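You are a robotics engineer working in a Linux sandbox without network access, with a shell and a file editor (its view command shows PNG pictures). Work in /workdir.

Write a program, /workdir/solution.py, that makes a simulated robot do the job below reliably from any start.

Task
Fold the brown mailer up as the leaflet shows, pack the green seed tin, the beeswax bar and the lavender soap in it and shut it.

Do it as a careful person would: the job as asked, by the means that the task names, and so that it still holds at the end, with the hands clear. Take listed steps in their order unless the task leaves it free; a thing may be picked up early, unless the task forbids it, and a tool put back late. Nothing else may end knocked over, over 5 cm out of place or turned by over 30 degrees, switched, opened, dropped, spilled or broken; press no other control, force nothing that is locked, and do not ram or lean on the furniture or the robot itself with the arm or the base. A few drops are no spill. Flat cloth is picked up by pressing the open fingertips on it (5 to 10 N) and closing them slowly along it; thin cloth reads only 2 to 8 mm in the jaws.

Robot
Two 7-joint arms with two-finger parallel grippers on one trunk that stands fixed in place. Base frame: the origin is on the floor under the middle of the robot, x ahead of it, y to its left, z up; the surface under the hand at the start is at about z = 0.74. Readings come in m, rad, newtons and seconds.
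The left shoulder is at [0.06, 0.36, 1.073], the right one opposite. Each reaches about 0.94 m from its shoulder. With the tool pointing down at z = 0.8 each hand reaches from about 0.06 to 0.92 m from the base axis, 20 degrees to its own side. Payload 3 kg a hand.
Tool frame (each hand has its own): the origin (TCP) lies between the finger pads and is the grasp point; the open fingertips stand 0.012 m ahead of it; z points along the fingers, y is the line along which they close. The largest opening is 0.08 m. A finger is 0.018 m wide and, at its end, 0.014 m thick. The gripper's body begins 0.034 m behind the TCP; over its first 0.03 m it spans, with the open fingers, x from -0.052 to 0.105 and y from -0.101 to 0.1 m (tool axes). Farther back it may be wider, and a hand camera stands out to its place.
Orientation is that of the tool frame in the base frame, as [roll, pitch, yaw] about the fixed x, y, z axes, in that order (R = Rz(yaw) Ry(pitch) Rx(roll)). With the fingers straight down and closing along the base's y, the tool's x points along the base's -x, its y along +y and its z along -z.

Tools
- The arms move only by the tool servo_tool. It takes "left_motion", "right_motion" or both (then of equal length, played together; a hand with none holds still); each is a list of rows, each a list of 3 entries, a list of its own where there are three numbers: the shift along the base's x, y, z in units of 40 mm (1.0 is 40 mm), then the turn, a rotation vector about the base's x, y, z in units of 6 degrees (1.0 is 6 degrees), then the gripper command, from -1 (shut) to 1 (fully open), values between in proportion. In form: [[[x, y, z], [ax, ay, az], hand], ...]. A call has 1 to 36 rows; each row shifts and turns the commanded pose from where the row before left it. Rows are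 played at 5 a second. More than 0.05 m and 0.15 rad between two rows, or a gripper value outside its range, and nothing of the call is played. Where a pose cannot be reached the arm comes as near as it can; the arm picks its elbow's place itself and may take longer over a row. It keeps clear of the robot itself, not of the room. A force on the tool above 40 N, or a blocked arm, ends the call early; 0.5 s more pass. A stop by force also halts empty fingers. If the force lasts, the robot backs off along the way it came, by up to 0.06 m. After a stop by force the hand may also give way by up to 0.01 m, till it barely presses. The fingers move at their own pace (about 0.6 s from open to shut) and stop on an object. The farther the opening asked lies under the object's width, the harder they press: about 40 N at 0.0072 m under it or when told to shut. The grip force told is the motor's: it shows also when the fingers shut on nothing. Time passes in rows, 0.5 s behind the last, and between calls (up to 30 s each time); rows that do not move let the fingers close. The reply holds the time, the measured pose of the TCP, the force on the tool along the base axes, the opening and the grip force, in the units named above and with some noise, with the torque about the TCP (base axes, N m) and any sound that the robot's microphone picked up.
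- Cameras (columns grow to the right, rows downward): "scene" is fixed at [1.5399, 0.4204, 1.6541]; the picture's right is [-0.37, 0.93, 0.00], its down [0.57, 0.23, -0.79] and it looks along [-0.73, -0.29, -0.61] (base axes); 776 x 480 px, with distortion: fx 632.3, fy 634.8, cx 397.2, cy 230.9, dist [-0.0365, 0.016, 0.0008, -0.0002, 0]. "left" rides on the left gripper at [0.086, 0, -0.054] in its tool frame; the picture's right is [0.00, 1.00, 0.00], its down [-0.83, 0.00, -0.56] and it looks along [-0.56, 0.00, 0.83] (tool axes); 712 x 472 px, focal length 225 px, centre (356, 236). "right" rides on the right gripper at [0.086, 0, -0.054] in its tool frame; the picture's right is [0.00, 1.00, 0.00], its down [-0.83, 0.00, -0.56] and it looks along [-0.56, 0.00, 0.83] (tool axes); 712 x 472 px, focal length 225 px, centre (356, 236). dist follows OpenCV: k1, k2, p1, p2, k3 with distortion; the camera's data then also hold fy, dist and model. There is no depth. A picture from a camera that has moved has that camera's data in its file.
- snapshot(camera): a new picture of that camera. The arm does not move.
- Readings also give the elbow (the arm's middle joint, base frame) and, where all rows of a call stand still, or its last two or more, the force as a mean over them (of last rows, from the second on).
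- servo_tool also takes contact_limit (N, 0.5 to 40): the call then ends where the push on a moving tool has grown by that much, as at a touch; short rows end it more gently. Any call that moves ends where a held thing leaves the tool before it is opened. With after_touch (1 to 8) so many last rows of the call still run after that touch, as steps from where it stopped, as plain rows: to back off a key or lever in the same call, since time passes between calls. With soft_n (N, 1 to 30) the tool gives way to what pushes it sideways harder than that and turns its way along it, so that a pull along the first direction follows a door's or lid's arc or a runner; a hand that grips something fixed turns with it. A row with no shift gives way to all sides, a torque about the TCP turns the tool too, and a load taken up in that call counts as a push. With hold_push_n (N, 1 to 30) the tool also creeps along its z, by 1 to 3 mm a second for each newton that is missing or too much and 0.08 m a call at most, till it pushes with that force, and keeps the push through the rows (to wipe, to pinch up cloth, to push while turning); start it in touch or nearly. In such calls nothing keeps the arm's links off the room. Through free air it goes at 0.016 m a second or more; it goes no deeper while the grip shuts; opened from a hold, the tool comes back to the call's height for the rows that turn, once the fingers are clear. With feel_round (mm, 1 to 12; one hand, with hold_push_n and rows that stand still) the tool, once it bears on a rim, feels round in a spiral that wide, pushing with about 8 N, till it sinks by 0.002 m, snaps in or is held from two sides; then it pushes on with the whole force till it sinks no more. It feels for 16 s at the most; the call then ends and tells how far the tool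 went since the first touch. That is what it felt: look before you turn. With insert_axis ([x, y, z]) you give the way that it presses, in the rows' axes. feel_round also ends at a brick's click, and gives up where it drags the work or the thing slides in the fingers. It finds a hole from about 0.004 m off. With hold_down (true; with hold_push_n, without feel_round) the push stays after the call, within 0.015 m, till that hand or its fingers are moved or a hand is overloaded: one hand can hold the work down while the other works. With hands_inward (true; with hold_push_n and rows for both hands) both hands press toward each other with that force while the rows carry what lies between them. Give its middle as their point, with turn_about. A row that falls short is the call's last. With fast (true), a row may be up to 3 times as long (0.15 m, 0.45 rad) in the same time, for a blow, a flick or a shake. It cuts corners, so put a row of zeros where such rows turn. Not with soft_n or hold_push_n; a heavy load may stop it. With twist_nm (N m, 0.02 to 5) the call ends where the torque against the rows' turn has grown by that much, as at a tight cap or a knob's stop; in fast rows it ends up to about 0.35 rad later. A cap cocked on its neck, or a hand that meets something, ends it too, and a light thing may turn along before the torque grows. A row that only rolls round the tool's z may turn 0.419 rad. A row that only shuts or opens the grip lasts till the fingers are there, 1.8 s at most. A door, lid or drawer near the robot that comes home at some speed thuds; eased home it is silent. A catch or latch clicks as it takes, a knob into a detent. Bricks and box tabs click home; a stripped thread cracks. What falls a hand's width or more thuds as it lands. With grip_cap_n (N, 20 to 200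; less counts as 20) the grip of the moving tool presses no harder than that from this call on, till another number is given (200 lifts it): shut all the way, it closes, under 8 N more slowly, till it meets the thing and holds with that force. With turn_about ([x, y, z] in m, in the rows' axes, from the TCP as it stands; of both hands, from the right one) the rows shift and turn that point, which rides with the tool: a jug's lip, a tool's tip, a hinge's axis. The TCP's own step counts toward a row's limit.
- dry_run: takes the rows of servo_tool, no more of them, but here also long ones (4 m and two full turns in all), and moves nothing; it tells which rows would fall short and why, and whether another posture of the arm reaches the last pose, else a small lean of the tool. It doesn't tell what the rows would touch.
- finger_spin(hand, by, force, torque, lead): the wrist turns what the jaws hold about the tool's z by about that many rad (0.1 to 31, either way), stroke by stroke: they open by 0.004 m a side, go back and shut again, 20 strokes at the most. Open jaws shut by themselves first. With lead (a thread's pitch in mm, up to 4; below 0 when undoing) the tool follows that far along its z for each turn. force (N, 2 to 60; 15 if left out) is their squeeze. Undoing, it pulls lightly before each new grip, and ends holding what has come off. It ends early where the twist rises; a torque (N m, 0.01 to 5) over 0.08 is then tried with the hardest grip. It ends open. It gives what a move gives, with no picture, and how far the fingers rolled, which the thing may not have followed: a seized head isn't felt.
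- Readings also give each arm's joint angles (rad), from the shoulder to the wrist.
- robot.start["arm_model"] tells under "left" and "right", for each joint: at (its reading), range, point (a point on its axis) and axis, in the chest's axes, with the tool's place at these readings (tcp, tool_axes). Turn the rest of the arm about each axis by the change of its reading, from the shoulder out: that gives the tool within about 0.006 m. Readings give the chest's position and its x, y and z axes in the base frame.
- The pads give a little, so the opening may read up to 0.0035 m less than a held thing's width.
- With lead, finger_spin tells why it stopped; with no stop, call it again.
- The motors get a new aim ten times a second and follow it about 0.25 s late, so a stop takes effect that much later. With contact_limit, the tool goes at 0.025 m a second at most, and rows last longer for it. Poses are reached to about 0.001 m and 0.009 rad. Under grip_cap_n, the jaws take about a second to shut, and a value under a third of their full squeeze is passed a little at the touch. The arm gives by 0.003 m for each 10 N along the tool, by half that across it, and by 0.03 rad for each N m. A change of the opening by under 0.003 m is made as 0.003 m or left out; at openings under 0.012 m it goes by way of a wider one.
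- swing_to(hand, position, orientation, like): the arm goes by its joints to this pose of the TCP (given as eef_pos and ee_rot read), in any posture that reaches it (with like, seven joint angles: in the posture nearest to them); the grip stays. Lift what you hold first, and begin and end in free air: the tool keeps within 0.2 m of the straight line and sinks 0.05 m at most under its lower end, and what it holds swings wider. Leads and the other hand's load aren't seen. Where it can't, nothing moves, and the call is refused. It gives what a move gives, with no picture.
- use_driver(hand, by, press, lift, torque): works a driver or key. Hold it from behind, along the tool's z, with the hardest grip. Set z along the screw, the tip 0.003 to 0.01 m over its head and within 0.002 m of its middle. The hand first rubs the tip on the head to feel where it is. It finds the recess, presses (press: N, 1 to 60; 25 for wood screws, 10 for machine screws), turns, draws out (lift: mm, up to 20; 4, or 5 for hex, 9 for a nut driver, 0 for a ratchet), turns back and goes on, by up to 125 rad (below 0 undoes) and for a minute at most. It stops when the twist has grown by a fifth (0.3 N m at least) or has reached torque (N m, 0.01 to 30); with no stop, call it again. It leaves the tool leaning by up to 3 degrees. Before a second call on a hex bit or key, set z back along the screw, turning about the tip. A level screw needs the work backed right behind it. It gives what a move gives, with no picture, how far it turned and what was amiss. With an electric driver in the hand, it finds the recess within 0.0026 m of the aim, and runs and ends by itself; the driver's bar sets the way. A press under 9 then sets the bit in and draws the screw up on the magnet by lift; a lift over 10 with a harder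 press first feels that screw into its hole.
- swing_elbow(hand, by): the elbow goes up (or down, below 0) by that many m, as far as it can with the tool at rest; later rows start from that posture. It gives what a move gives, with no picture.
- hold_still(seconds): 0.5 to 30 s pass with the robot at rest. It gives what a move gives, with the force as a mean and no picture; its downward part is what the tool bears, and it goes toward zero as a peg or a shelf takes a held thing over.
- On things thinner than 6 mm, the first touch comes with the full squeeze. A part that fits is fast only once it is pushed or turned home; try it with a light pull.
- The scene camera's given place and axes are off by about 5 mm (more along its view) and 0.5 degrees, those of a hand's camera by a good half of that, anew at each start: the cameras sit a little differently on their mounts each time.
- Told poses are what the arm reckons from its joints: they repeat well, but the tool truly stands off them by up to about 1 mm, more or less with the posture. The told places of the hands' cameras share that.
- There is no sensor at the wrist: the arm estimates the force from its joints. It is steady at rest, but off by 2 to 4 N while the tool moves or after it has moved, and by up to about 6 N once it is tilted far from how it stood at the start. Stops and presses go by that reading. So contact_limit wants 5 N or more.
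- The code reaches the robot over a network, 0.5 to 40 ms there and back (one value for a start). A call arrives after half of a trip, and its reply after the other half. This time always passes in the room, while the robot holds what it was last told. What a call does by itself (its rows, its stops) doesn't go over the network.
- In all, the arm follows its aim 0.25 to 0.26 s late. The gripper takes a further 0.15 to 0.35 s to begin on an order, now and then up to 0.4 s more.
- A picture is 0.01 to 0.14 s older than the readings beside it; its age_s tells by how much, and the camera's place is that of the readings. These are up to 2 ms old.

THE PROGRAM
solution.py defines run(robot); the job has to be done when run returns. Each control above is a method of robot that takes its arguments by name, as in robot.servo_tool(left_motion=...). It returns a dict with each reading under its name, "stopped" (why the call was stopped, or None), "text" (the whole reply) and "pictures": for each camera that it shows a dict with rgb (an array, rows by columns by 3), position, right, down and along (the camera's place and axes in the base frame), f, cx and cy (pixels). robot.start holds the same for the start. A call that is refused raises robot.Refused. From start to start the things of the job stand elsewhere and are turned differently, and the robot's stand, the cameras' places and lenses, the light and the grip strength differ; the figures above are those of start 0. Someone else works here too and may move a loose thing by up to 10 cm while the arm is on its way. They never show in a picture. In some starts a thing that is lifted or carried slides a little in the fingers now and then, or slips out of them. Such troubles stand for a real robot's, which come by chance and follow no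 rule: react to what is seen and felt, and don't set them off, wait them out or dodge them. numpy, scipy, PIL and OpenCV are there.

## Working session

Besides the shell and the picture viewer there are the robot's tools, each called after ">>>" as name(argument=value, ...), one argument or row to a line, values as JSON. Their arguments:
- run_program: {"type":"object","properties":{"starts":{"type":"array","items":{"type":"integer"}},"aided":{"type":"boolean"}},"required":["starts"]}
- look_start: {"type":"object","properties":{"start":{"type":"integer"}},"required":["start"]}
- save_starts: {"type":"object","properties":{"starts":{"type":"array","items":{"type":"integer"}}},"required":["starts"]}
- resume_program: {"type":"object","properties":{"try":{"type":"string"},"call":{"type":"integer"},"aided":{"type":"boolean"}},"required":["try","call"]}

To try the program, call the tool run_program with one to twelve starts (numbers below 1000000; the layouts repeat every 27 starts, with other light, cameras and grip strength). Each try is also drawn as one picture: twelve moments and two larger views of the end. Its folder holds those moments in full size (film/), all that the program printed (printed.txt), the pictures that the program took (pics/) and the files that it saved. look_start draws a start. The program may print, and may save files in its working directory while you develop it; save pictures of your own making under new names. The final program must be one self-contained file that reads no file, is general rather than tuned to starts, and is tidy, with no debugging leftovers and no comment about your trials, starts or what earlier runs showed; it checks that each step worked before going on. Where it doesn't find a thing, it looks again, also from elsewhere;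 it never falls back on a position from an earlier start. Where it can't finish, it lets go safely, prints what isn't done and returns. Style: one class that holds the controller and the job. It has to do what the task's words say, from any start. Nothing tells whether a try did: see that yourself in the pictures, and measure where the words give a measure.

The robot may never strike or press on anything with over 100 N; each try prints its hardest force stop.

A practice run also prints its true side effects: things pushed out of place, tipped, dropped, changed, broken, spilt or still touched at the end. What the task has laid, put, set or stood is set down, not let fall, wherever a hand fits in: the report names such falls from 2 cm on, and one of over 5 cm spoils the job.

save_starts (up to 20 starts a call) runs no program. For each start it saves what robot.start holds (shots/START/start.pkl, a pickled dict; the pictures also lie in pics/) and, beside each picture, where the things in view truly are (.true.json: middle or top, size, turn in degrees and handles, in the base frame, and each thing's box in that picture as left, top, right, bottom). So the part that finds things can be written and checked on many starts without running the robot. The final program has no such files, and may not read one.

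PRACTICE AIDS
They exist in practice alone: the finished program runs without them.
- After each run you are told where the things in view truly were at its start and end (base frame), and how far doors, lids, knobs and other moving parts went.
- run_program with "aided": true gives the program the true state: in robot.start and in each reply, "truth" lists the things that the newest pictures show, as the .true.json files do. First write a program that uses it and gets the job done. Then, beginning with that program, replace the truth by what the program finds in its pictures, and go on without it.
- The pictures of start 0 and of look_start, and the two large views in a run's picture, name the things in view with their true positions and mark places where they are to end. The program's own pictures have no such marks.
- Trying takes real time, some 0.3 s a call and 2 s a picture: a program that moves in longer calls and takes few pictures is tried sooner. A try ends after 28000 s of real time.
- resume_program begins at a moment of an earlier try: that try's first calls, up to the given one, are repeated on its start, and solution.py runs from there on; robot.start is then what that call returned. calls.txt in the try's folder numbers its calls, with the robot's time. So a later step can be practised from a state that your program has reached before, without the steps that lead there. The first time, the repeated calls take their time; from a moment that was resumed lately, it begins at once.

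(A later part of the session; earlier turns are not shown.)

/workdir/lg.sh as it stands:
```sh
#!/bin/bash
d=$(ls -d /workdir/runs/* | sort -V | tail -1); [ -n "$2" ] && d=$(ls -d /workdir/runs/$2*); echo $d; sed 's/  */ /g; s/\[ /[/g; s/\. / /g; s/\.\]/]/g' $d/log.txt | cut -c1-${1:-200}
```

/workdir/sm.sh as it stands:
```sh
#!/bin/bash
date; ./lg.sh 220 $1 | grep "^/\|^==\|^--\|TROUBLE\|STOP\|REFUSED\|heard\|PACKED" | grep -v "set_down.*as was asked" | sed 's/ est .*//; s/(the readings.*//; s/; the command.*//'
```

```bash
cd /workdir; ./sm.sh 071_start14 | cut -c1-200; ./lg.sh 200 071_start14 | grep -A28 "step 16"
```

```text
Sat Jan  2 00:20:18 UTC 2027
/workdir/runs/071_start14
== step 0 finding the things at call 0
-- finding the things: x=621 y=-43 yaw=172
== ok finding the things tries 1 real 24s
== step 1 making room at call 12
-- making room: x=621 y=-43 yaw=172
== ok making room tries 1 real 77s
== step 2 laying the blank out at call 60
 100 140s push_round:1299<lay_out:1258 l [189.2 28.5 2 ] e[76.6 171.3 -89.3] F[2.5 -1 1.2] g0.0 | r [7.9 36.4 3.6] e[1.5 -1.4 3.6] F[0.5 0.4 0.1] g0.0 x=601 y=-5 yaw=93 STOP stopped in row 12 (right h
-- laying the blank out: x=567 y=-48
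== ok laying the blank out tries 1 real 195s
== step 3 raising the front wall at call 140
-- raising the front wall: x=568 y=-47
-- raising the front wall: fw=76 x=569 y=-44 yaw=3
== ok raising the front wall tries 2 real 150s
== step 4 creasing the back wall at call 196
-- creasing the back wall: fw=39 bw=47 x=567 y=-29 yaw=3
== ok creasing the back wall tries 1 real 106s
== step 5 standing both walls up at call 225
 237 391s fold_walls:1387 l [1 33.1 38.9] e[1 15.6 17.9] F[-1.1 3.4 5.3] g0.0 | r [-8.7 -21.8 5.7] e[1.3 0.2 7.9] F[-1.3 0.8 1.7] g10.1 bw=119 lid=-4 x=569 y=-32 STOP stopped in row 24 (right hand): t
 246 422s fold_walls:1394 r [3.2 -37.9 51.4] e[3.2 -21.5 32.6] F[-0.5 -2.4 -2.1] g0.0 fw=97 bw=147 lid=-25 y=-16 tilt=4 STOP stopped in row 21 (right hand): the force on the tool passed its limit at 5
TROUBLE RuntimeError('stopped in row 21 (right hand): the force on the tool passed its limit at 53 N 
-- standing both walls up: fw=97 bw=147 lid=-25 rbe=-28 lbe=-28 x=570 y=-16 yaw=4 tilt=4
 274 472s fold_walls:1387 l [1.2 22.4 30.5] e[1.2 4.9 9.6] F[-0.1 3.8 7.1] g0.0 | r [-8 -22.9 5.7] e[2 -0.9 8 ] F[-0.6 -1.6 -0.1] g0.0 bw=136 lid=-41 x=574 y=-33 STOP stopped in row 27 (right hand): t
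-- standing both walls up: fw=84 bw=89 lid=-30 rbe=-29 lbe=-29 x=572 y=-23 yaw=3
== ok standing both walls up tries 2 real 221s
== step 6 folding the ears in at call 291
-- folding the ears in: fw=83 bw=71 lid=-30 rfe=94 rbe=98 lbe=-28 x=628 y=43 yaw=-85
== ok folding the ears in tries 1 real 191s
== step 7 folding the ears in at call 338
-- folding the ears in: fw=82 bw=70 lid=-30 rfe=94 rbe=98 lfe=95 lbe=99 x=631 y=38 yaw=-90
== ok folding the ears in tries 1 real 202s
== step 8 locking a side wall at call 368
 409 774s grip:425<roll_side:1509 l [-87.3 0.4 20.9] e[1.2 0.4 -0.1] F[-1.6 1.8 -1.5] g15.6 lwt=74 liw=98 STOP stopped in row 1 (left hand): the held thing left the tool
-- locking a side wall: fw=82 bw=84 lid=-30 rfe=94 rbe=98 lfe=90 lbe=89 low=90 lwt=78 liw=101 x=634 y=33 yaw=-95
== ok locking a side wall tries 1 real 296s
== step 9 locking a side wall at call 426
 465 866s roll_side:1518 r [86.9 -0.4 60.8] e[-1.1 -0.4 7.8] F[1.5 -4.9 16 ] g0.0 rfe=90 rwt=80 riw=99 heard: click 
-- locking a side wall: fw=88 bw=88 lid=-30 rfe=89 rbe=89 row=90 rwt=80 riw=99 lfe=89 lbe=90 low=90 lwt=78 liw=102 x=634 y=38 yaw=-90
== ok locking a side wall tries 1 real 194s
== step 10 folding a wing at call 474
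-- folding a wing: fw=88 bw=90 lid=-32 rfe=89 rbe=89 row=90 rwt=80 riw=99 rlw=91 lfe=90 lbe=90 low=90 lwt=75 liw=104 x=635 y=39 yaw=-89
== ok folding a wing tries 1 real 88s
== step 11 folding a wing at call 502
-- folding a wing: fw=88 bw=89 lid=-32 rfe=89 rbe=89 row=90 rwt=79 riw=100 rlw=91 lfe=90 lbe=90 low=90 lwt=75 liw=104 llw=91 x=634 y=39 yaw=-89
== ok folding a wing tries 1 real 102s
== step 12 folding the tuck flap at call 529
-- folding the tuck flap: fw=88 bw=90 lid=-27 tf=49 rfe=89 rbe=89 row=90 rwt=78 riw=102 rlw=91 lfe=90 lbe=90 low=90 lwt=75 liw=104 llw=91 x=634 y=38 yaw=-89
== ok folding the tuck flap tries 1 real 104s
== step 13 packing the lavender soap at call 559
-- packing the lavender soap: fw=88 bw=90 lid=-27 tf=49 rfe=90 rbe=89 row=90 rwt=78 riw=101 rlw=91 lfe=90 lbe=90 low=90 lwt=76 liw=103 llw=91 x=634 y=40 yaw=-89
== ok packing the lavender soap tries 1 real 41s
== step 14 packing the green seed tin at call 586
-- packing the green seed tin: fw=88 bw=90 lid=-27 tf=49 rfe=90 rbe=89 row=90 rwt=78 riw=101 rlw=91 lfe=90 lbe=90 low=90 lwt=76 liw=103 llw=91 x=634 y=39 yaw=-89
== ok packing the green seed tin tries 1 real 36s
== step 15 packing the beeswax bar at call 611
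-- packing the beeswax bar: fw=88 bw=90 lid=-27 tf=49 rfe=89 rbe=89 row=90 rwt=78 riw=101 rlw=91 lfe=90 lbe=90 low=90 lwt=76 liw=103 llw=91 x=634 y=39 yaw=-89
== ok packing the beeswax bar tries 1 real 33s
== step 16 shutting the lid at call 633
TROUBLE RuntimeError('the right hand fell short') move:409<shut:1606
-- shutting the lid: fw=89 bw=89 lid=72 tf=76 rfe=90 rbe=89 row=90 rwt=78 riw=101 rlw=91 lfe=90 lbe=90 low=90 lwt=76 liw=103 llw=91 x=562 y=32
TROUBLE RuntimeError('the right hand fell short') move:409<go:413<work:417<shut:1597
-- shutting the lid: fw=89 bw=89 lid=51 tf=88 rfe=90 rbe=89 row=90 rwt=78 riw=101 rlw=91 lfe=90 lbe=90 low=90 lwt=76 liw=103 llw=91 x=562 y=32
TROUBLE RuntimeError('the right hand fell short') move:409<go:413<travel:493<come:514<shut:1594
-- shutting the lid: fw=89 bw=90 lid=49 tf=51 rfe=90 rbe=89 row=90 rwt=78 riw=101 rlw=91 lfe=90 lbe=90 low=90 lwt=76 liw=103 llw=91 x=562 y=32
TROUBLE RuntimeError('the right hand fell short') move:409<go:413<travel:493<come:514<shut:1594
-- shutting the lid: fw=89 bw=90 lid=49 tf=51 rfe=90 rbe=89 row=90 rwt=78 riw=101 rlw=91 lfe=90 lbe=90 low=90 lwt=76 liw=103 llw=91 x=562 y=32
== FAILED shutting the lid tries 4 real 129s
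== step 16 shutting the lid at call 633
 634 1165s travel:495<take_hold:1166<settle:1201 r [0.5 -52.2 260 ] e F[-1 -1.5 -0.1] g41.4 
 635 1166s travel:504<take_hold:1166<settle:1201 r [-0.7 -52.9 108.5] e[-0.7 -0.5 0.5] F[-0.9 -1.5 0.3] g36.5 
 638 LOOK look:873<take_hold:1167<settle:1201 1s [294, 294, 151] moved [-1.2 0.3 -0.2] ERR [0.6 -0.7 0.4] tf=30 rwt=12 riw=-11 lwt=14 liw=-13
 639 1168s take_hold:1168<settle:1201<shut:1589 r [-0.3 -52.4 72.6] e[-0.3 -0.2 -0.4] F[0.9 -0.8 0.4] g36.5 
 640 1170s take_hold:1169<settle:1201<shut:1589 r [-1.3 -51.8 37.9] e[-1.3 0.1 -0.1] F[-1.4 -0.4 0.6] g36.5 
 641 1171s grip:425<take_hold:1171<settle:1201 r [-1.2 -51.7 37.8] e[-1.2 0.2 -0.2] F[-1.1 -0.2 0.6] g2.9 
 642 1177s settle:1206<shut:1589 r [49.1 -76 37.7] e[-1 0.3 -0.3] F[-0.9 -1 -0.3] g2.9 x=561 yaw=0 
 643 1178s grip:425<let_go:452<settle:1212 r [-0 -51.9 37.8] e[0.3 1 -0.2] F[-0.7 1.2 -0.1] g29.8 
 644 1180s let_go:453<settle:1212<shut:1589 r [0 -52.8 87.1] e[0.3 0.6 -0.9] F[-0.4 0.2 -1.8] g29.8 
 645 1181s grip:425<let_go:454<settle:1212 r [0 -52.8 87.2] e[0.3 0.6 -0.8] F[-0.5 0.2 -1.7] g0.0 
 646 1182s travel:493<park:523<settle:1213 r [0.1 -52.4 150.2] e[0.4 1 0.2] F[-0.7 0.4 -0.1] g0.0 
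 647 1185s travel:495<park:523<settle:1213 r [-59.2 -200.4 314.7] e F[-1.8 0.3 1.1] g0.0 
 648 1186s travel:495<park:523<settle:1213 l [-60.9 199.4 315.1] e F[1.9 3.6 1.9] g0.0 
 651 LOOK look:873<settle:1214<shut:1589 1s [339, 339] moved [0.6 -0.1 0.1] ERR [0.6 -0.9 -0.1] tf=30 rwt=12 riw=-11 lwt=14 liw=-13
 652 1189s travel:495<shut:1594 r [-0 95.9 218.2] e F[-2.2 -1.3 1.3] g0.0 
 653 1190s shut:1596 r [0.2 95.4 178.6] e[0.2 -0.5 0.1] F[-3.1 0.7 1.6] g0.0 
 654 1196s shut:1597 r [1 -57.1 105.3] e[1 -0.4 0.6] F[-2.7 1.5 2.7] g0.0 bw=91 lid=60 tf=50 y=31 
 655 1198s travel:495<shut:1599 l [0.1 120.1 129.7] e F[-0 1.8 0.3] g0.0 
 658 LOOK look:873<shut:1600 1s [183, 183] moved [1.3 -7.9 0.1] lid=59 tf=50 ERR [0.8 -0.4 -0.2] rwt=12 riw=-11 lwt=14 liw=-13
 659 1200s shut:1601 l [0.3 77.9 90.3] e[0.3 -0.1 0.3] F[-0 1.2 0.1] g0.0 
 660 1204s shut:1602 l [-0.2 64.6 34.5] e[-0.2 0.1 0.5] F[0.7 2.4 0.7] g0.0 
 661 1205s shut:1606 l [-0.2 64.9 34.5] e[-0.2 0.4 0.5] F[-0.2 5.2 -1 ] g0.0 | r [1 -51.1 95.6] e[1 -1.1 0.9] F[0.5 -2.1 1.6] g0.0 lid=64 
 662 1206s shut:1606 l [0.7 68.3 34.6] e[0.7 3.8 0.6] F[1.5 8.8 0.6] g0.0 | r [2.4 -46.8 92 ] e[2.4 -5.4 1.9] F[-2.2 -10.9 7.5] g0.0 bw=90 lid=68 tf=53 
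 663 1207s shut:1606 l [1.6 73.2 34.3] e[1.6 8.7 0.3] F[1.2 20.2 2.5] g0.0 | r [3.4 -40.5 93.4] e[3.4 -10.9 4.6] F[-4.6 -23.7 12.4] g0.0 lid=70 tf=60 
 664 1208s shut:1606 l [2.1 77.8 34 ] e[2.1 13.3 0 ] F[0.3 33.7 1.5] g0.0 | r [5 -34.2 95 ] e[5 -15 6.2] F[-3.9 -32.8 17.9] g0.0 lid=72 tf=76 
TROUBLE RuntimeError('the right hand fell short') move:409<shut:1606
-- shutting the lid: fw=89 bw=89 lid=72 tf=76 rfe=90 rbe=89 row=90 rwt=78 riw=101 rlw=91 lfe=90 lbe=90 low=90 lwt=76 liw=103 llw=91 x=562 y=32 est [562.4 31.4 -0.1 90 92 59 49.8 90 90 89.9 90 90 90.1 
 665 1209s grip:425<let_go:452<recover:1679 r [5 -34.1 95.1] e[5 -14.9 6.3] F[-3.8 -32.5 17.7] g0.0 
```

View /workdir/runs/071_start14/film.png

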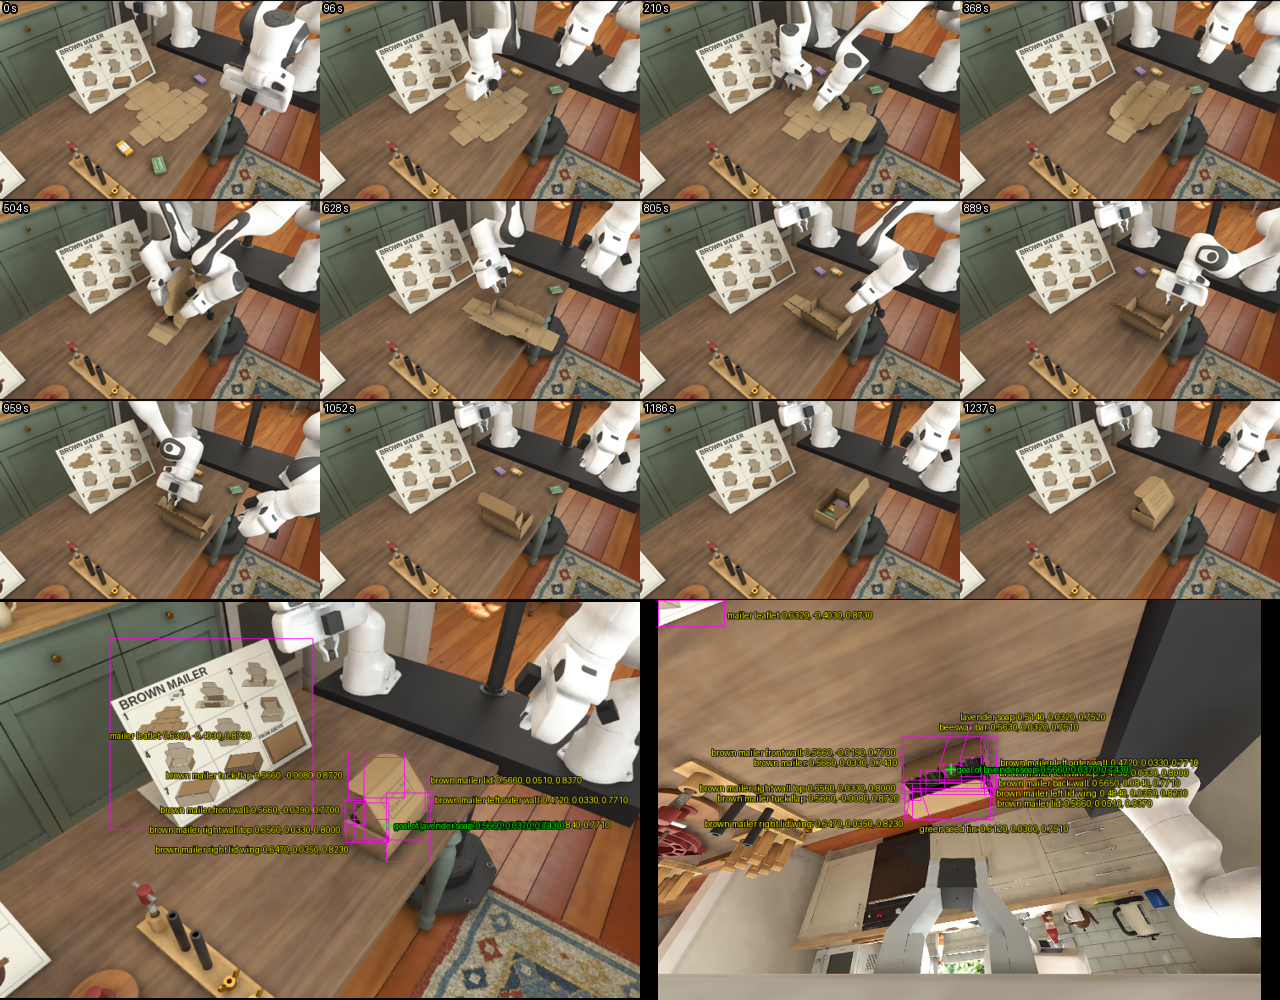

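```bash
cd /workdir; ./lg.sh 210 071_start24 | grep -A45 "step 16" | grep "shut:1[56]" | grep -v settle; ./lg.sh 210 069 | grep -A60 "step 16" | grep "shut:" | grep -v settle | head -16
```

```text
 537 946s travel:495<shut:1594 r [0.3 102.9 224.3] e F[2.3 -1.8 0.8] g0.0 
 538 947s shut:1596 r [-0.4 102 185.2] e[-0.4 -0.5 0.9] F[1.4 -1.2 0.8] g0.0 
 539 953s shut:1597 r [0.7 -57.2 105.3] e[0.7 -0.5 0.6] F[2 -1.5 2.2] g0.0 bw=91 lid=55 tf=60 
 540 955s travel:495<shut:1599 l [-0.2 119.5 129.9] e F[0.9 -2.4 0.3] g0.0 
 543 LOOK look:873<shut:1600 2s [202, 202] moved [1.1 0.5 -0.3] lid=55 tf=60 ERR [-0.7 -0.1 -0.2] 
 544 958s shut:1601 l [0.3 78.7 89.6] e[0.3 0.7 -0.4] F[0.1 -3.2 2.6] g0.0 
 545 961s shut:1602 l [0.4 65.2 33.9] e[0.4 0.7 -0.1] F[2.8 -1.4 3 ] g0.0 
 546 962s shut:1606 l [0.2 66.1 34 ] e[0.2 1.6 0 ] F[2.3 0.1 1.3] g0.0 | r [0.6 -51.5 95.6] e[0.6 -1.5 1 ] F[1.6 -5.3 2.6] g0.0 lid=58 tf=75 y=107 
 547 964s shut:1606 l [0.4 66.8 34.1] e[0.4 2.3 0.1] F[1.2 1.8 1.3] g0.0 | r [0.2 -41.3 91.4] e[0.2 -1.6 1.3] F[1.9 -5.5 1.4] g0.0 lid=51 tf=106 x=562 
 548 965s shut:1606 l [0.9 66.1 34.7] e[0.9 1.6 0.7] F[1.2 1.9 2.9] g0.0 | r [0.4 -37.4 88.3] e[0.4 -2.5 -0.5] F[2.2 -5.8 0.6] g0.0 tf=116 
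 549 965s shut:1606 l [0.9 66.1 34.7] e[0.9 1.6 0.7] F[1.4 2 2.7] g0.0 | r [0.4 -37.3 88.2] e[0.4 -2.5 -0.6] F[2.1 -5.8 0.6] g0.0 lid=49 
 550 966s shut:1606 l [0.7 66.1 31.2] e[0.7 1.6 1.7] F[1.1 2.2 4 ] g0.0 | r [0 -39.3 83.2] e[0 -1.7 -0.2] F[2.4 -5.7 0 ] g0.0 lid=52 
 551 967s shut:1606 l [1.6 65.7 27.3] e[1.6 1.2 2.3] F[0.5 4 6.2] g0.0 | r [-0.2 -42.9 77.3] e[-0.2 -1.4 -0.5] F[1.8 -5.4 0.4] g0.0 lid=55 tf=114 
 552 968s shut:1606 l [1.6 65.7 23.8] e[1.6 1.2 2.3] F[1.5 3 4.6] g0.0 | r [0.2 -46.1 72.3] e[0.2 -1.6 -0.2] F[2.8 -4 0.6] g0.0 lid=59 tf=110 
 553 969s shut:1606 l [1.6 65.7 21.4] e[1.6 1.2 2.4] F[2.9 0.6 5 ] g0.0 | r [0.3 -47.5 68.9] e[0.3 -1.7 0.2] F[2.2 -4.2 0.4] g0.0 lid=61 
 554 970s shut:1610 r [-0.1 -63.8 69.3] e[-0.1 -0 0.6] F[2.3 -1.6 -0.3] g0.0 tf=105 y=105 
 555 972s shut:1611 r [0.6 -85.8 108.5] e[0.6 0 -0.2] F[1.5 -2.6 -1.7] g0.0 
 556 973s shut:1612 l [1.2 64.5 13.9] e[1.2 -0 2.9] F[0.8 -0.1 6.2] g0.0 lid=70 tf=103 
 557 974s shut:1613 r [0.5 -37 109.7] e[0.5 -0 -0.3] F[2.4 -2.4 -1.6] g0.0 
 558 975s shut:1614 r [1 -38.6 86.4] e[1 -1.6 1.4] F[0.7 -5 3.2] g0.0 lid=75 tf=101 
 559 978s shut:1615 r [1.2 -38.2 61 ] e[1.2 -1.2 1 ] F[3.1 -2.9 0.5] g0.0 lid=91 tf=88 
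 560 980s shut:1616 l [0.3 85.9 100.3] e[0.3 0.9 0.3] F[-0.2 -1.6 -0.2] g0.0 y=107 
 561 985s wait:428<shut:1617 l [0.2 85.6 99.9] e[0.2 0.6 -0.1] F[-0.2 -2.5 0 ] g0.0 | r [1 -36.9 60.1] e[1 0.1 0.1] F[1.7 -2.6 0.5] g0.0 
 562 987s shut:1618 r [0.7 -36.9 75 ] e[0.7 0.1 -0 ] F[2.3 -2.3 -1.4] g0.0 
 563 988s shut:1619 r [0.6 -36.9 119.9] e[0.6 0.1 -0.1] F[1.9 -2.1 -2.4] g0.0 
 564 990s travel:495<park:523<shut:1621 r [-58.1 -200.4 315.2] e F[3.1 -1.2 -0.3] g0.0 
 565 991s travel:495<park:523<shut:1621 l [-61.9 200 314.8] e F[1.4 -1.9 -1.3] g0.0 
 568 LOOK look:873<shut:1622 1s [305] moved [0.6 4.4 -0.4] lid=91 ERR [-1 -0.4 -0.1] tf=4
 391 953s travel:472<shut:1410 r [0.1 104.6 223.7] e F[0.1 0 2.9] g0.0 
 392 954s shut:1412 r [0.1 103.5 184.6] e[0.1 -0.4 0.5] F[-0.5 1.1 1.8] g0.0 
 393 960s shut:1413 r [-0.7 -57 105.7] e[-0.7 -0.3 1 ] F[-1.4 1.3 2.7] g0.0 lid=56 tf=58 
 394 962s travel:472<shut:1415 l [0.6 119.7 130.3] e F[-0.3 1.9 0.6] g0.0 tf=56 
 397 LOOK look:719<shut:1416 moved [-0.8 -1.2 0.1]
 398 963s shut:1417 l [-0.8 78.5 90.1] e[-0.8 0.5 0.1] F[0.4 3.6 -1.8] g0.0 
 399 966s shut:1418 l [-0.3 64.8 34 ] e[-0.3 0.3 0 ] F[1.2 0.8 1.4] g0.0 
 400 968s shut:1422 l [-0.3 66.2 34.2] e[-0.3 1.7 0.2] F[0.7 5.8 0.4] g0.0 | r [0.1 -52.3 95.9] e[0.1 -2.4 1.3] F[-1.5 -2.9 5.1] g0.0 lid=60 tf=70 y=48 
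 401 969s shut:1422 l [0.2 67 34.3] e[0.2 2.5 0.3] F[1.2 6.8 1.4] g0.0 | r [0.5 -41.5 90.3] e[0.5 -2.8 0.2] F[-1.4 -3.3 1.9] g0.0 lid=50 tf=109 
 402 970s shut:1422 l [0.2 67 34.6] e[0.2 2.5 0.6] F[1.8 6.2 0.9] g0.0 | r [0.6 -36.3 89.2] e[0.6 -2.8 0.5] F[-1.5 -3.8 1.7] g0.0 tf=119 
 403 970s shut:1422 l [0.2 67 34.6] e[0.2 2.5 0.6] F[1.8 6.1 0.9] g0.0 | r [0.5 -36.3 89.1] e[0.5 -2.8 0.4] F[-1.5 -3.5 1.7] g0.0 
 404 971s shut:1422 l [1.2 66 31.4] e[1.2 1.5 1.9] F[-1.2 6.1 4.7] g0.0 | r [-0.3 -38.3 83.1] e[-0.3 -1.8 -0.2] F[-0.4 -3.8 2.5] g0.0 tf=120 
 405 972s shut:1422 l [0.9 65.6 27.3] e[0.9 1.1 2.3] F[0.7 4.7 4.3] g0.0 | r [0.1 -43.5 77.7] e[0.1 -2.2 -0 ] F[-0.7 -3.3 1.7] g0.0 lid=55 tf=116 
 406 973s shut:1422 l [0.4 65.4 23.5] e[0.4 0.9 2 ] F[0.2 4 5 ] g0.0 | r [-0.1 -45.9 72.4] e[-0.1 -2.2 -0.1] F[0.2 -2.9 0.7] g0.0 lid=59 tf=113 
 407 974s shut:1422 l [0.9 65.7 21 ] e[0.9 1.2 2 ] F[0.1 4.6 4.2] g0.0 | r [0.6 -47.7 68.7] e[0.6 -2.2 0 ] F[-0.5 -2.6 1.1] g0.0 lid=61 tf=111 
 408 976s shut:1426 r [0.2 -64 68.9] e[0.2 -0.5 0.2] F[0.7 1.5 -0.2] g0.0 tf=105 y=46 
```

```bash
cd /workdir && ./sm.sh 071_start24 | grep -v "^== step" | cut -c1-190; ./sm.sh 071_start6 | grep -v "^== step"| cut -c1-190
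```

```text
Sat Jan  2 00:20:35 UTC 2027
/workdir/runs/071_start24
-- finding the things: x=573 y=-50 yaw=29
== ok finding the things tries 1 real 31s
-- making room: x=573 y=-50 yaw=29
== ok making room tries 1 real 86s
-- laying the blank out: x=568 y=13 yaw=2
== ok laying the blank out tries 1 real 48s
-- raising the front wall: fw=78 x=569 y=14 yaw=3
== ok raising the front wall tries 1 real 73s
-- creasing the back wall: fw=39 bw=46 x=570 y=22 yaw=5
== ok creasing the back wall tries 1 real 98s
-- standing both walls up: fw=83 bw=88 lid=-22 rbe=-21 lbe=-21 x=571 y=34 yaw=5
== ok standing both walls up tries 1 real 105s
-- folding the ears in: fw=83 bw=69 lid=-22 rfe=98 rbe=96 lbe=-20 x=602 y=95 yaw=-96
== ok folding the ears in tries 1 real 230s
-- folding the ears in: fw=83 bw=71 lid=-22 rfe=98 rbe=96 lfe=96 lbe=96 x=603 y=91 yaw=-100
== ok folding the ears in tries 1 real 212s
 281 547s grip:425<roll_side:1509 l [-88.2 0.3 22.4] e[0.3 0.3 1.4] F[2.4 2 0 ] g15.6 lwt=72 liw=99 STOP stopped in row 1 (left hand): the held thing left the tool
 284 551s insist:1532<roll_side:1512 l [-90.8 0.8 19.7] e[-0.3 0.8 10.7] F[1.6 -6.1 24.4] g9.6 bw=87 lwt=84 liw=96 heard: click 
-- locking a side wall: fw=88 bw=89 lid=-22 rfe=98 rbe=95 lfe=89 lbe=89 low=90 lwt=89 liw=90 x=600 y=89 yaw=-104
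== ok locking a side wall tries 1 real 292s
 350 649s insist:1532<roll_side:1512 r [89 1.4 20.5] e[-1.5 1.4 11.5] F[7.5 -3.6 21.4] g9.6 rwt=80 riw=100 heard: click 
-- locking a side wall: fw=90 bw=89 lid=-22 rfe=90 rbe=89 row=90 rwt=90 riw=89 lfe=89 lbe=89 low=90 lwt=89 liw=90 x=612 y=102 yaw=-100
== ok locking a side wall tries 1 real 225s
-- folding a wing: fw=90 bw=90 lid=-22 rfe=90 rbe=89 row=90 rwt=90 riw=89 rlw=93 lfe=90 lbe=90 low=90 lwt=88 liw=91 x=612 y=102 yaw=-99
== ok folding a wing tries 1 real 87s
-- folding a wing: fw=90 bw=89 lid=-22 rfe=90 rbe=89 row=90 rwt=90 riw=90 rlw=93 lfe=90 lbe=90 low=90 lwt=88 liw=91 llw=93 x=612 y=102 yaw=-100
== ok folding a wing tries 1 real 81s
-- folding the tuck flap: fw=89 bw=90 lid=-22 tf=51 rfe=89 rbe=89 row=90 rwt=89 riw=90 rlw=93 lfe=90 lbe=90 low=90 lwt=88 liw=91 llw=93 x=611 y=102 yaw=-99
== ok folding the tuck flap tries 1 real 105s
-- packing the lavender soap: fw=89 bw=90 lid=-22 tf=51 rfe=89 rbe=89 row=90 rwt=89 riw=90 rlw=93 lfe=90 lbe=90 low=90 lwt=88 liw=91 llw=93 x=612 y=102 yaw=-100
== ok packing the lavender soap tries 1 real 32s
-- packing the green seed tin: fw=89 bw=90 lid=-22 tf=51 rfe=89 rbe=89 row=90 rwt=89 riw=90 rlw=93 lfe=90 lbe=90 low=90 lwt=88 liw=91 llw=93 x=612 y=102 yaw=-100
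== ok packing the green seed tin tries 1 real 30s
-- packing the beeswax bar: fw=89 bw=90 lid=-22 tf=51 rfe=89 rbe=89 row=90 rwt=89 riw=90 rlw=93 lfe=89 lbe=90 low=90 lwt=88 liw=91 llw=93 x=612 y=102 yaw=-100
== ok packing the beeswax bar tries 1 real 29s
-- shutting the lid: fw=89 bw=90 lid=92 tf=88 rfe=89 rbe=89 row=90 rwt=89 riw=90 rlw=93 lfe=89 lbe=89 low=90 lwt=88 liw=91 llw=93 x=562 y=107
== ok shutting the lid tries 1 real 129s
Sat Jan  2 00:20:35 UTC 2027
/workdir/runs/071_start6
-- finding the things: x=602 y=33 yaw=-178
== ok finding the things tries 1 real 29s
TROUBLE RuntimeError('the left hand fell short') move:409<go:413<travel:493<park:523<pick:966<clear_table:1007
-- making room: x=602 y=33 yaw=-178
-- making room: x=602 y=33 yaw=-178
== ok making room tries 2 real 113s
-- laying the blank out: x=560 y=33
== ok laying the blank out tries 1 real 164s
-- raising the front wall: fw=77 x=561 y=35
== ok raising the front wall tries 1 real 85s
-- creasing the back wall: fw=38 bw=47 x=561 y=55
== ok creasing the back wall tries 1 real 113s
 216 354s fold_walls:1387 l [3.6 27.5 35.8] e[3.6 10.1 14.8] F[-1.5 0.6 4.2] g0.0 | r [-8.1 -23.6 6.4] e[1.9 -1.6 8.2] F[1.5 -1.8 1.1] g0.0 bw=123 lid=-12 x=564 y=50 STOP stopped in row 27 (
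 225 385s fold_walls:1394 r [1.4 -37.7 52.4] e[1.4 -21.2 33.5] F[0.2 -3.1 -0.9] g0.0 fw=96 bw=144 y=67 tilt=4 STOP stopped in row 21 (right hand): the force on the tool passed its limit at 5
TROUBLE RuntimeError('stopped in row 21 (right hand): the force on the tool passed its limit at 54 N 
-- standing both walls up: fw=96 bw=144 lid=-22 rbe=-21 lbe=-21 x=561 y=67 tilt=4
 256 442s fold_walls:1387 l [0.5 23.8 30.4] e[0.5 6.3 9.5] F[-1.4 0.5 7.2] g0.0 | r [-7.8 -23.5 6.3] e[2.2 -1.5 8.1] F[0.7 -2.9 2.9] g0.0 bw=136 lid=-36 STOP stopped in row 27 (right hand): 
-- standing both walls up: fw=84 bw=92 lid=-28 rbe=-35 lbe=-35 x=562 y=62 yaw=2
== ok standing both walls up tries 2 real 240s
-- folding the ears in: fw=83 bw=73 lid=-27 rfe=96 rbe=92 rlw=-2 lbe=-28 x=614 y=102 yaw=-86
== ok folding the ears in tries 1 real 202s
-- folding the ears in: fw=84 bw=73 lid=-27 rfe=96 rbe=92 lfe=96 lbe=97 x=615 y=99 yaw=-89
== ok folding the ears in tries 1 real 179s
 393 757s grip:425<roll_side:1509 l [-87.8 0.1 21.8] e[0.7 0.1 0.8] F[0.5 -1.2 1.5] g13.7 lwt=72 liw=102 y=95 STOP stopped in row 1 (left hand): the held thing left the tool
 396 762s insist:1532<roll_side:1512 l [-89.8 0.6 19.5] e[0.7 0.6 10.5] F[-0.4 -7.2 23.9] g9.5 lwt=82 liw=99 heard: click 
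-- locking a side wall: fw=88 bw=89 lid=-28 rfe=95 rbe=92 lfe=89 lbe=89 low=90 lwt=92 liw=88 x=614 y=95 yaw=-92
-- locking a side wall: fw=88 bw=89 lid=-28 rfe=95 rbe=92 lfe=89 lbe=90 low=90 lwt=91 liw=88 x=615 y=94 yaw=-94
== ok locking a side wall tries 2 real 446s
 482 891s grip:425<roll_side:1509 r [88.6 -0.2 23 ] e[0.1 -0.2 2 ] F[-0.2 0.8 1.6] g13.7 rwt=73 riw=100 y=95 STOP stopped in row 1 (right hand): the held thing left the tool
 490 905s roll_side:1518 r [86.7 0.3 60.3] e[-1.3 0.3 7.3] F[0.1 -4.1 11.8] g0.0 row=90 rwt=91 riw=88 heard: click 
-- locking a side wall: fw=89 bw=89 lid=-28 rfe=89 rbe=89 row=90 rwt=91 riw=88 lfe=89 lbe=89 low=90 lwt=91 liw=88 x=615 y=95 yaw=-93
== ok locking a side wall tries 1 real 195s
-- folding a wing: fw=90 bw=89 lid=-30 rfe=89 rbe=89 row=90 rwt=91 riw=88 rlw=90 lfe=90 lbe=90 low=90 lwt=90 liw=90 x=616 y=95 yaw=-92
-- folding a wing: fw=89 bw=89 lid=-30 rfe=89 rbe=89 row=90 rwt=91 riw=88 rlw=90 lfe=89 lbe=89 low=90 lwt=89 liw=91 x=617 y=95 yaw=-91
-- folding a wing: fw=89 bw=89 lid=-30 rfe=89 rbe=89 row=90 rwt=91 riw=88 rlw=90 lfe=89 lbe=89 low=90 lwt=88 liw=92 x=618 y=96 yaw=-90
-- folding a wing: fw=90 bw=89 lid=-30 rfe=89 rbe=89 row=90 rwt=91 riw=88 rlw=90 lfe=89 lbe=89 low=90 lwt=87 liw=93 x=618 y=96 yaw=-89
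== FAILED folding a wing tries 4 real 341s
```

```bash
cd /workdir && ./lg.sh 230 071_start14 | grep -A70 "step 8" | grep "roll_side:15[01]\|LOOK" | tail -24;  ./lg.sh 230 071_start14 | grep -A70 "step 9" | grep "roll_side:15[01]" | tail -18; ./lg.sh 230 071_start6 | grep -A62 "step 8" | grep "roll_side:15[12]\|LOOK" | tail -12
```

```text
 400 763s insist:1532<roll_side:1508 l [-70.1 0.3 42.2] e[0.5 0.3 1.5] F[-0.8 0.3 2.4] g54.3 lwt=81 liw=29 
 401 765s grip:425<roll_side:1509 l [-69.9 0.6 41.8] e[0.7 0.6 1.1] F[-1.3 -0 2.2] g51.5 
 402 766s insist:1532<roll_side:1508 l [-75.8 0.5 30.5] e[-0.3 0.5 0.5] F[1.8 0.4 2 ] g51.5 lbe=96 lwt=83 liw=47 
 403 767s grip:425<roll_side:1509 l [-75.6 0.3 31 ] e[-0.1 0.3 1 ] F[-0.9 -0.5 1.8] g42.2 lfe=89 lbe=90 low=88 liw=50 x=634 
 404 768s insist:1532<roll_side:1508 l [-79.9 -0.1 24.7] e[0.6 -0.1 0.7] F[1.1 -1 0.7] g41.8 liw=59 
 405 769s grip:425<roll_side:1509 l [-80 -0.1 24.8] e[0.5 -0.1 0.8] F[1.7 0.3 0.9] g32.5 liw=65 
 406 770s insist:1532<roll_side:1508 l [-84 -0.1 21.9] e[1 -0.1 0.9] F[2 0.3 0.2] g32.1 liw=71 
 407 771s grip:425<roll_side:1509 l [-84.6 0.2 21 ] e[0.4 0.2 0 ] F[-0.8 0.1 -0.4] g20.5 liw=82 
 408 772s insist:1532<roll_side:1508 l [-87.5 0.2 21 ] e[1 0.2 0 ] F[1.6 0 -1 ] g23.6 lwt=82 
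 409 774s grip:425<roll_side:1509 l [-87.3 0.4 20.9] e[1.2 0.4 -0.1] F[-1.6 1.8 -1.5] g15.6 lwt=74 liw=98 STOP stopped in row 1 (left hand): the held thing left the tool; the commanded pose is now the measured one
 410 775s insist:1532<roll_side:1510 l [-89.6 0.1 21.5] e[0.9 0.1 0.5] F[1.6 -1.1 -1.3] g15.4 y=35 
 411 776s grip:425<roll_side:1511 l [-90.5 -0.2 21.2] e[0 -0.2 0.2] F[0.1 -0.9 -0.7] g9.3 low=90 lwt=71 liw=109 
 412 778s insist:1532<roll_side:1512 l [-90.3 1 19.2] e[0.2 1 10.2] F[-2.2 -6.8 19.9] g9.3 lwt=73 liw=107 y=33 
 413 781s grip:425<roll_side:1513 l [-90.3 1 19.1] e[0.2 1 10.1] F[-0.5 0.6 -0.3] g24.3 
 414 783s roll_side:1515 l [-88.2 0 85.1] e[-0.2 0 0.1] F[-2 0.1 -1.3] g24.3 
 415 784s grip:425<roll_side:1516 l [-88.4 0.1 85.6] e[-0.4 0.1 0.6] F[-1.7 -1 -1.1] g0.0 
 416 785s roll_side:1517 l [-88.2 0.5 70.6] e[-0.2 0.5 0.6] F[-2.5 -0.6 0.1] g0.0 
 417 788s roll_side:1518 l [-88.1 0.4 60.9] e[-0.1 0.4 7.9] F[-2.5 -2.3 13.6] g0.0 lwt=78 liw=101 
 418 790s roll_side:1519 l [-88.6 -0.6 100.9] e[-0.6 -0.6 0.9] F[0.8 0.2 -2.6] g0.0 
 426 LOOK look:873<roll_side:1524 2s [322, 301, 63] moved [-0.5 -0.5 0.1] low=90 ERR [1 0.4 0.4] rwt=4 riw=-4 rlw=110 lwt=11 liw=-10 llw=32
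 431 LOOK look:873<take_hold:1167<roll_side:1480 1s [321, 152] moved [-0.2 -0.3 0.2] ERR [0.8 0.1 0.6] riw=-4 rlw=111 lwt=12 liw=-11 llw=31
 438 LOOK look:873<roll_side:1490 1s [214, 170] moved [3.2 4 4.9] ERR [3 0.3 2.1] riw=-5 rlw=112 lwt=12 liw=-11 llw=27
 444 834s roll_side:1503 r [201 -0.5 84.5] e[-0.6 -0.5 -0.3] F[-1.7 -0.7 2.3] g54.0 
 445 835s grip:425<roll_side:1504 r [200.9 -0.5 84.7] e[-0.7 -0.5 -0.1] F[-1.6 -0.8 2.1] g54.0 
 449 843s grip:425<roll_side:1509 r [70.4 -0.6 41.5] e[-0.3 -0.6 0.8] F[-0.2 0.8 3.6] g50.9 
 450 844s insist:1532<roll_side:1508 r [74.6 -0.2 31.5] e[-0.9 -0.2 1.5] F[-0.9 0.3 5.6] g50.9 rfe=95 rbe=96 rwt=84 riw=44 
 451 846s grip:425<roll_side:1509 r [74.4 -0.3 30.6] e[-1.1 -0.3 0.6] F[-0.7 -0.2 4.2] g42.6 rfe=92 rbe=93 row=89 riw=48 
 452 846s insist:1532<roll_side:1508 r [79.8 -0.7 24.3] e[-0.7 -0.7 0.3] F[-1.6 -1 4.2] g42.2 rfe=91 rbe=91 riw=58 
 453 848s grip:425<roll_side:1509 r [80.3 -0.5 23.8] e[-0.2 -0.5 -0.2] F[-0.3 1 3.5] g30.4 rbe=90 riw=66 
 454 849s insist:1532<roll_side:1508 r [84.1 -1.4 21.6] e[-0.9 -1.4 0.6] F[-1.6 -0.8 3.5] g33.1 rfe=89 riw=70 
 455 850s grip:425<roll_side:1509 r [84.2 -1.1 20.5] e[-0.8 -1.1 -0.5] F[0.6 -1.5 2.8] g22.4 riw=78 
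 456 851s insist:1532<roll_side:1508 r [87.5 -0.8 21.1] e[-1 -0.8 0.1] F[-1.7 -2 1.1] g22.4 riw=81 
 457 852s grip:425<roll_side:1509 r [87.3 -0.7 21 ] e[-1.2 -0.7 0 ] F[-0.5 -2 1.6] g16.9 rwt=78 riw=91 
 458 853s insist:1532<roll_side:1510 r [88.3 -0.9 21.2] e[-2.2 -0.9 0.2] F[-3.5 -2 2 ] g16.9 
 459 854s grip:425<roll_side:1511 r [90.2 -0.4 21 ] e[-0.3 -0.4 0 ] F[-1 0.8 2.6] g9.3 rwt=70 riw=110 
 460 856s insist:1532<roll_side:1512 r [89.5 0.2 19.7] e[-1 0.2 10.7] F[3.1 -5.6 21.7] g9.3 rwt=76 riw=104 
 461 858s grip:425<roll_side:1513 r [89.7 0.3 19.6] e[-0.8 0.3 10.6] F[-2.6 -0.8 2.3] g24.3 
 462 860s roll_side:1515 r [87.8 -0.7 85.8] e[-0.2 -0.7 0.8] F[0.2 0.5 -0.4] g24.3 
 463 861s grip:425<roll_side:1516 r [87.8 -0.8 85.7] e[-0.2 -0.8 0.7] F[0 0.4 -0.3] g0.0 
 464 862s roll_side:1517 r [87.5 -1.1 70.1] e[-0.5 -1.1 0.1] F[0.7 -1.7 2.5] g0.0 
 465 866s roll_side:1518 r [86.9 -0.4 60.8] e[-1.1 -0.4 7.8] F[1.5 -4.9 16 ] g0.0 rfe=90 rwt=80 riw=99 heard: click 
 466 867s roll_side:1519 r [87.5 -0.9 101.2] e[-0.5 -0.9 1.2] F[0.4 -0 -0.3] g0.0 fw=87 tilt=6 
 398 766s roll_side:1515 l [-88.1 -0.4 84.4] e[-0.1 -0.4 -0.6] F[0.9 -1.8 -0.6] g24.3 
 399 767s grip:425<roll_side:1516 l [-87.9 -0.4 84.9] e[0.1 -0.4 -0.1] F[0.5 -1.1 -0.3] g0.0 
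 400 768s roll_side:1517 l [-87.3 -0.1 70 ] e[0.7 -0.1 0 ] F[1.2 -0.5 0.8] g0.0 
 401 772s roll_side:1518 l [-87 1.8 61.3] e[1 1.8 8.3] F[1 -1.2 17.5] g0.0 fw=85 lwt=92 liw=88 x=615 tilt=0 
 402 773s roll_side:1519 l [-88.1 0.2 100.6] e[-0.1 0.2 0.6] F[0.5 -1.4 -0.1] g0.0 fw=87 tilt=3 
 403 774s grip:425<let_go:452<roll_side:1522 r [56.5 -55.6 38.4] e[0.6 -0.1 0.4] F[1 -1 0.2] g30.0 tilt=0 
 404 776s let_go:453<roll_side:1522 r [81.4 -60.2 81.3] e[0.4 -0.1 0.3] F[2 -0.2 -0.7] g30.0 
 405 778s grip:425<let_go:454<roll_side:1522 r [81.3 -60.2 81.3] e[0.3 -0.1 0.3] F[2 -0.2 -0.7] g0.0 
 406 781s travel:495<park:523<roll_side:1523 l [-195.5 -104.4 315.3] e F[1.5 -1.9 -0.6] g0.0 
 407 783s travel:495<park:523<roll_side:1523 r [203.9 -87.9 314.8] e F[0 -0.4 0.4] g0.0 
 410 LOOK look:873<roll_side:1524 3s [306, 269] moved [-2.5 1.2 0.4] low=52 ERR [-0.7 1.1 0.1] tf=-12 rwt=6 riw=-6 lfe=-5 lbe=-4 low=-37 liw=4 llw=4
 415 LOOK look:873<take_hold:1167<roll_side:1480 2s [247, 135, 136] moved [0.4 -0 -0.1] ERR [-0.3 1.1 -0.1] tf=-12 rwt=6 riw=-6 lfe=-10 lbe=-9 low=-37 liw=4 llw=4
```

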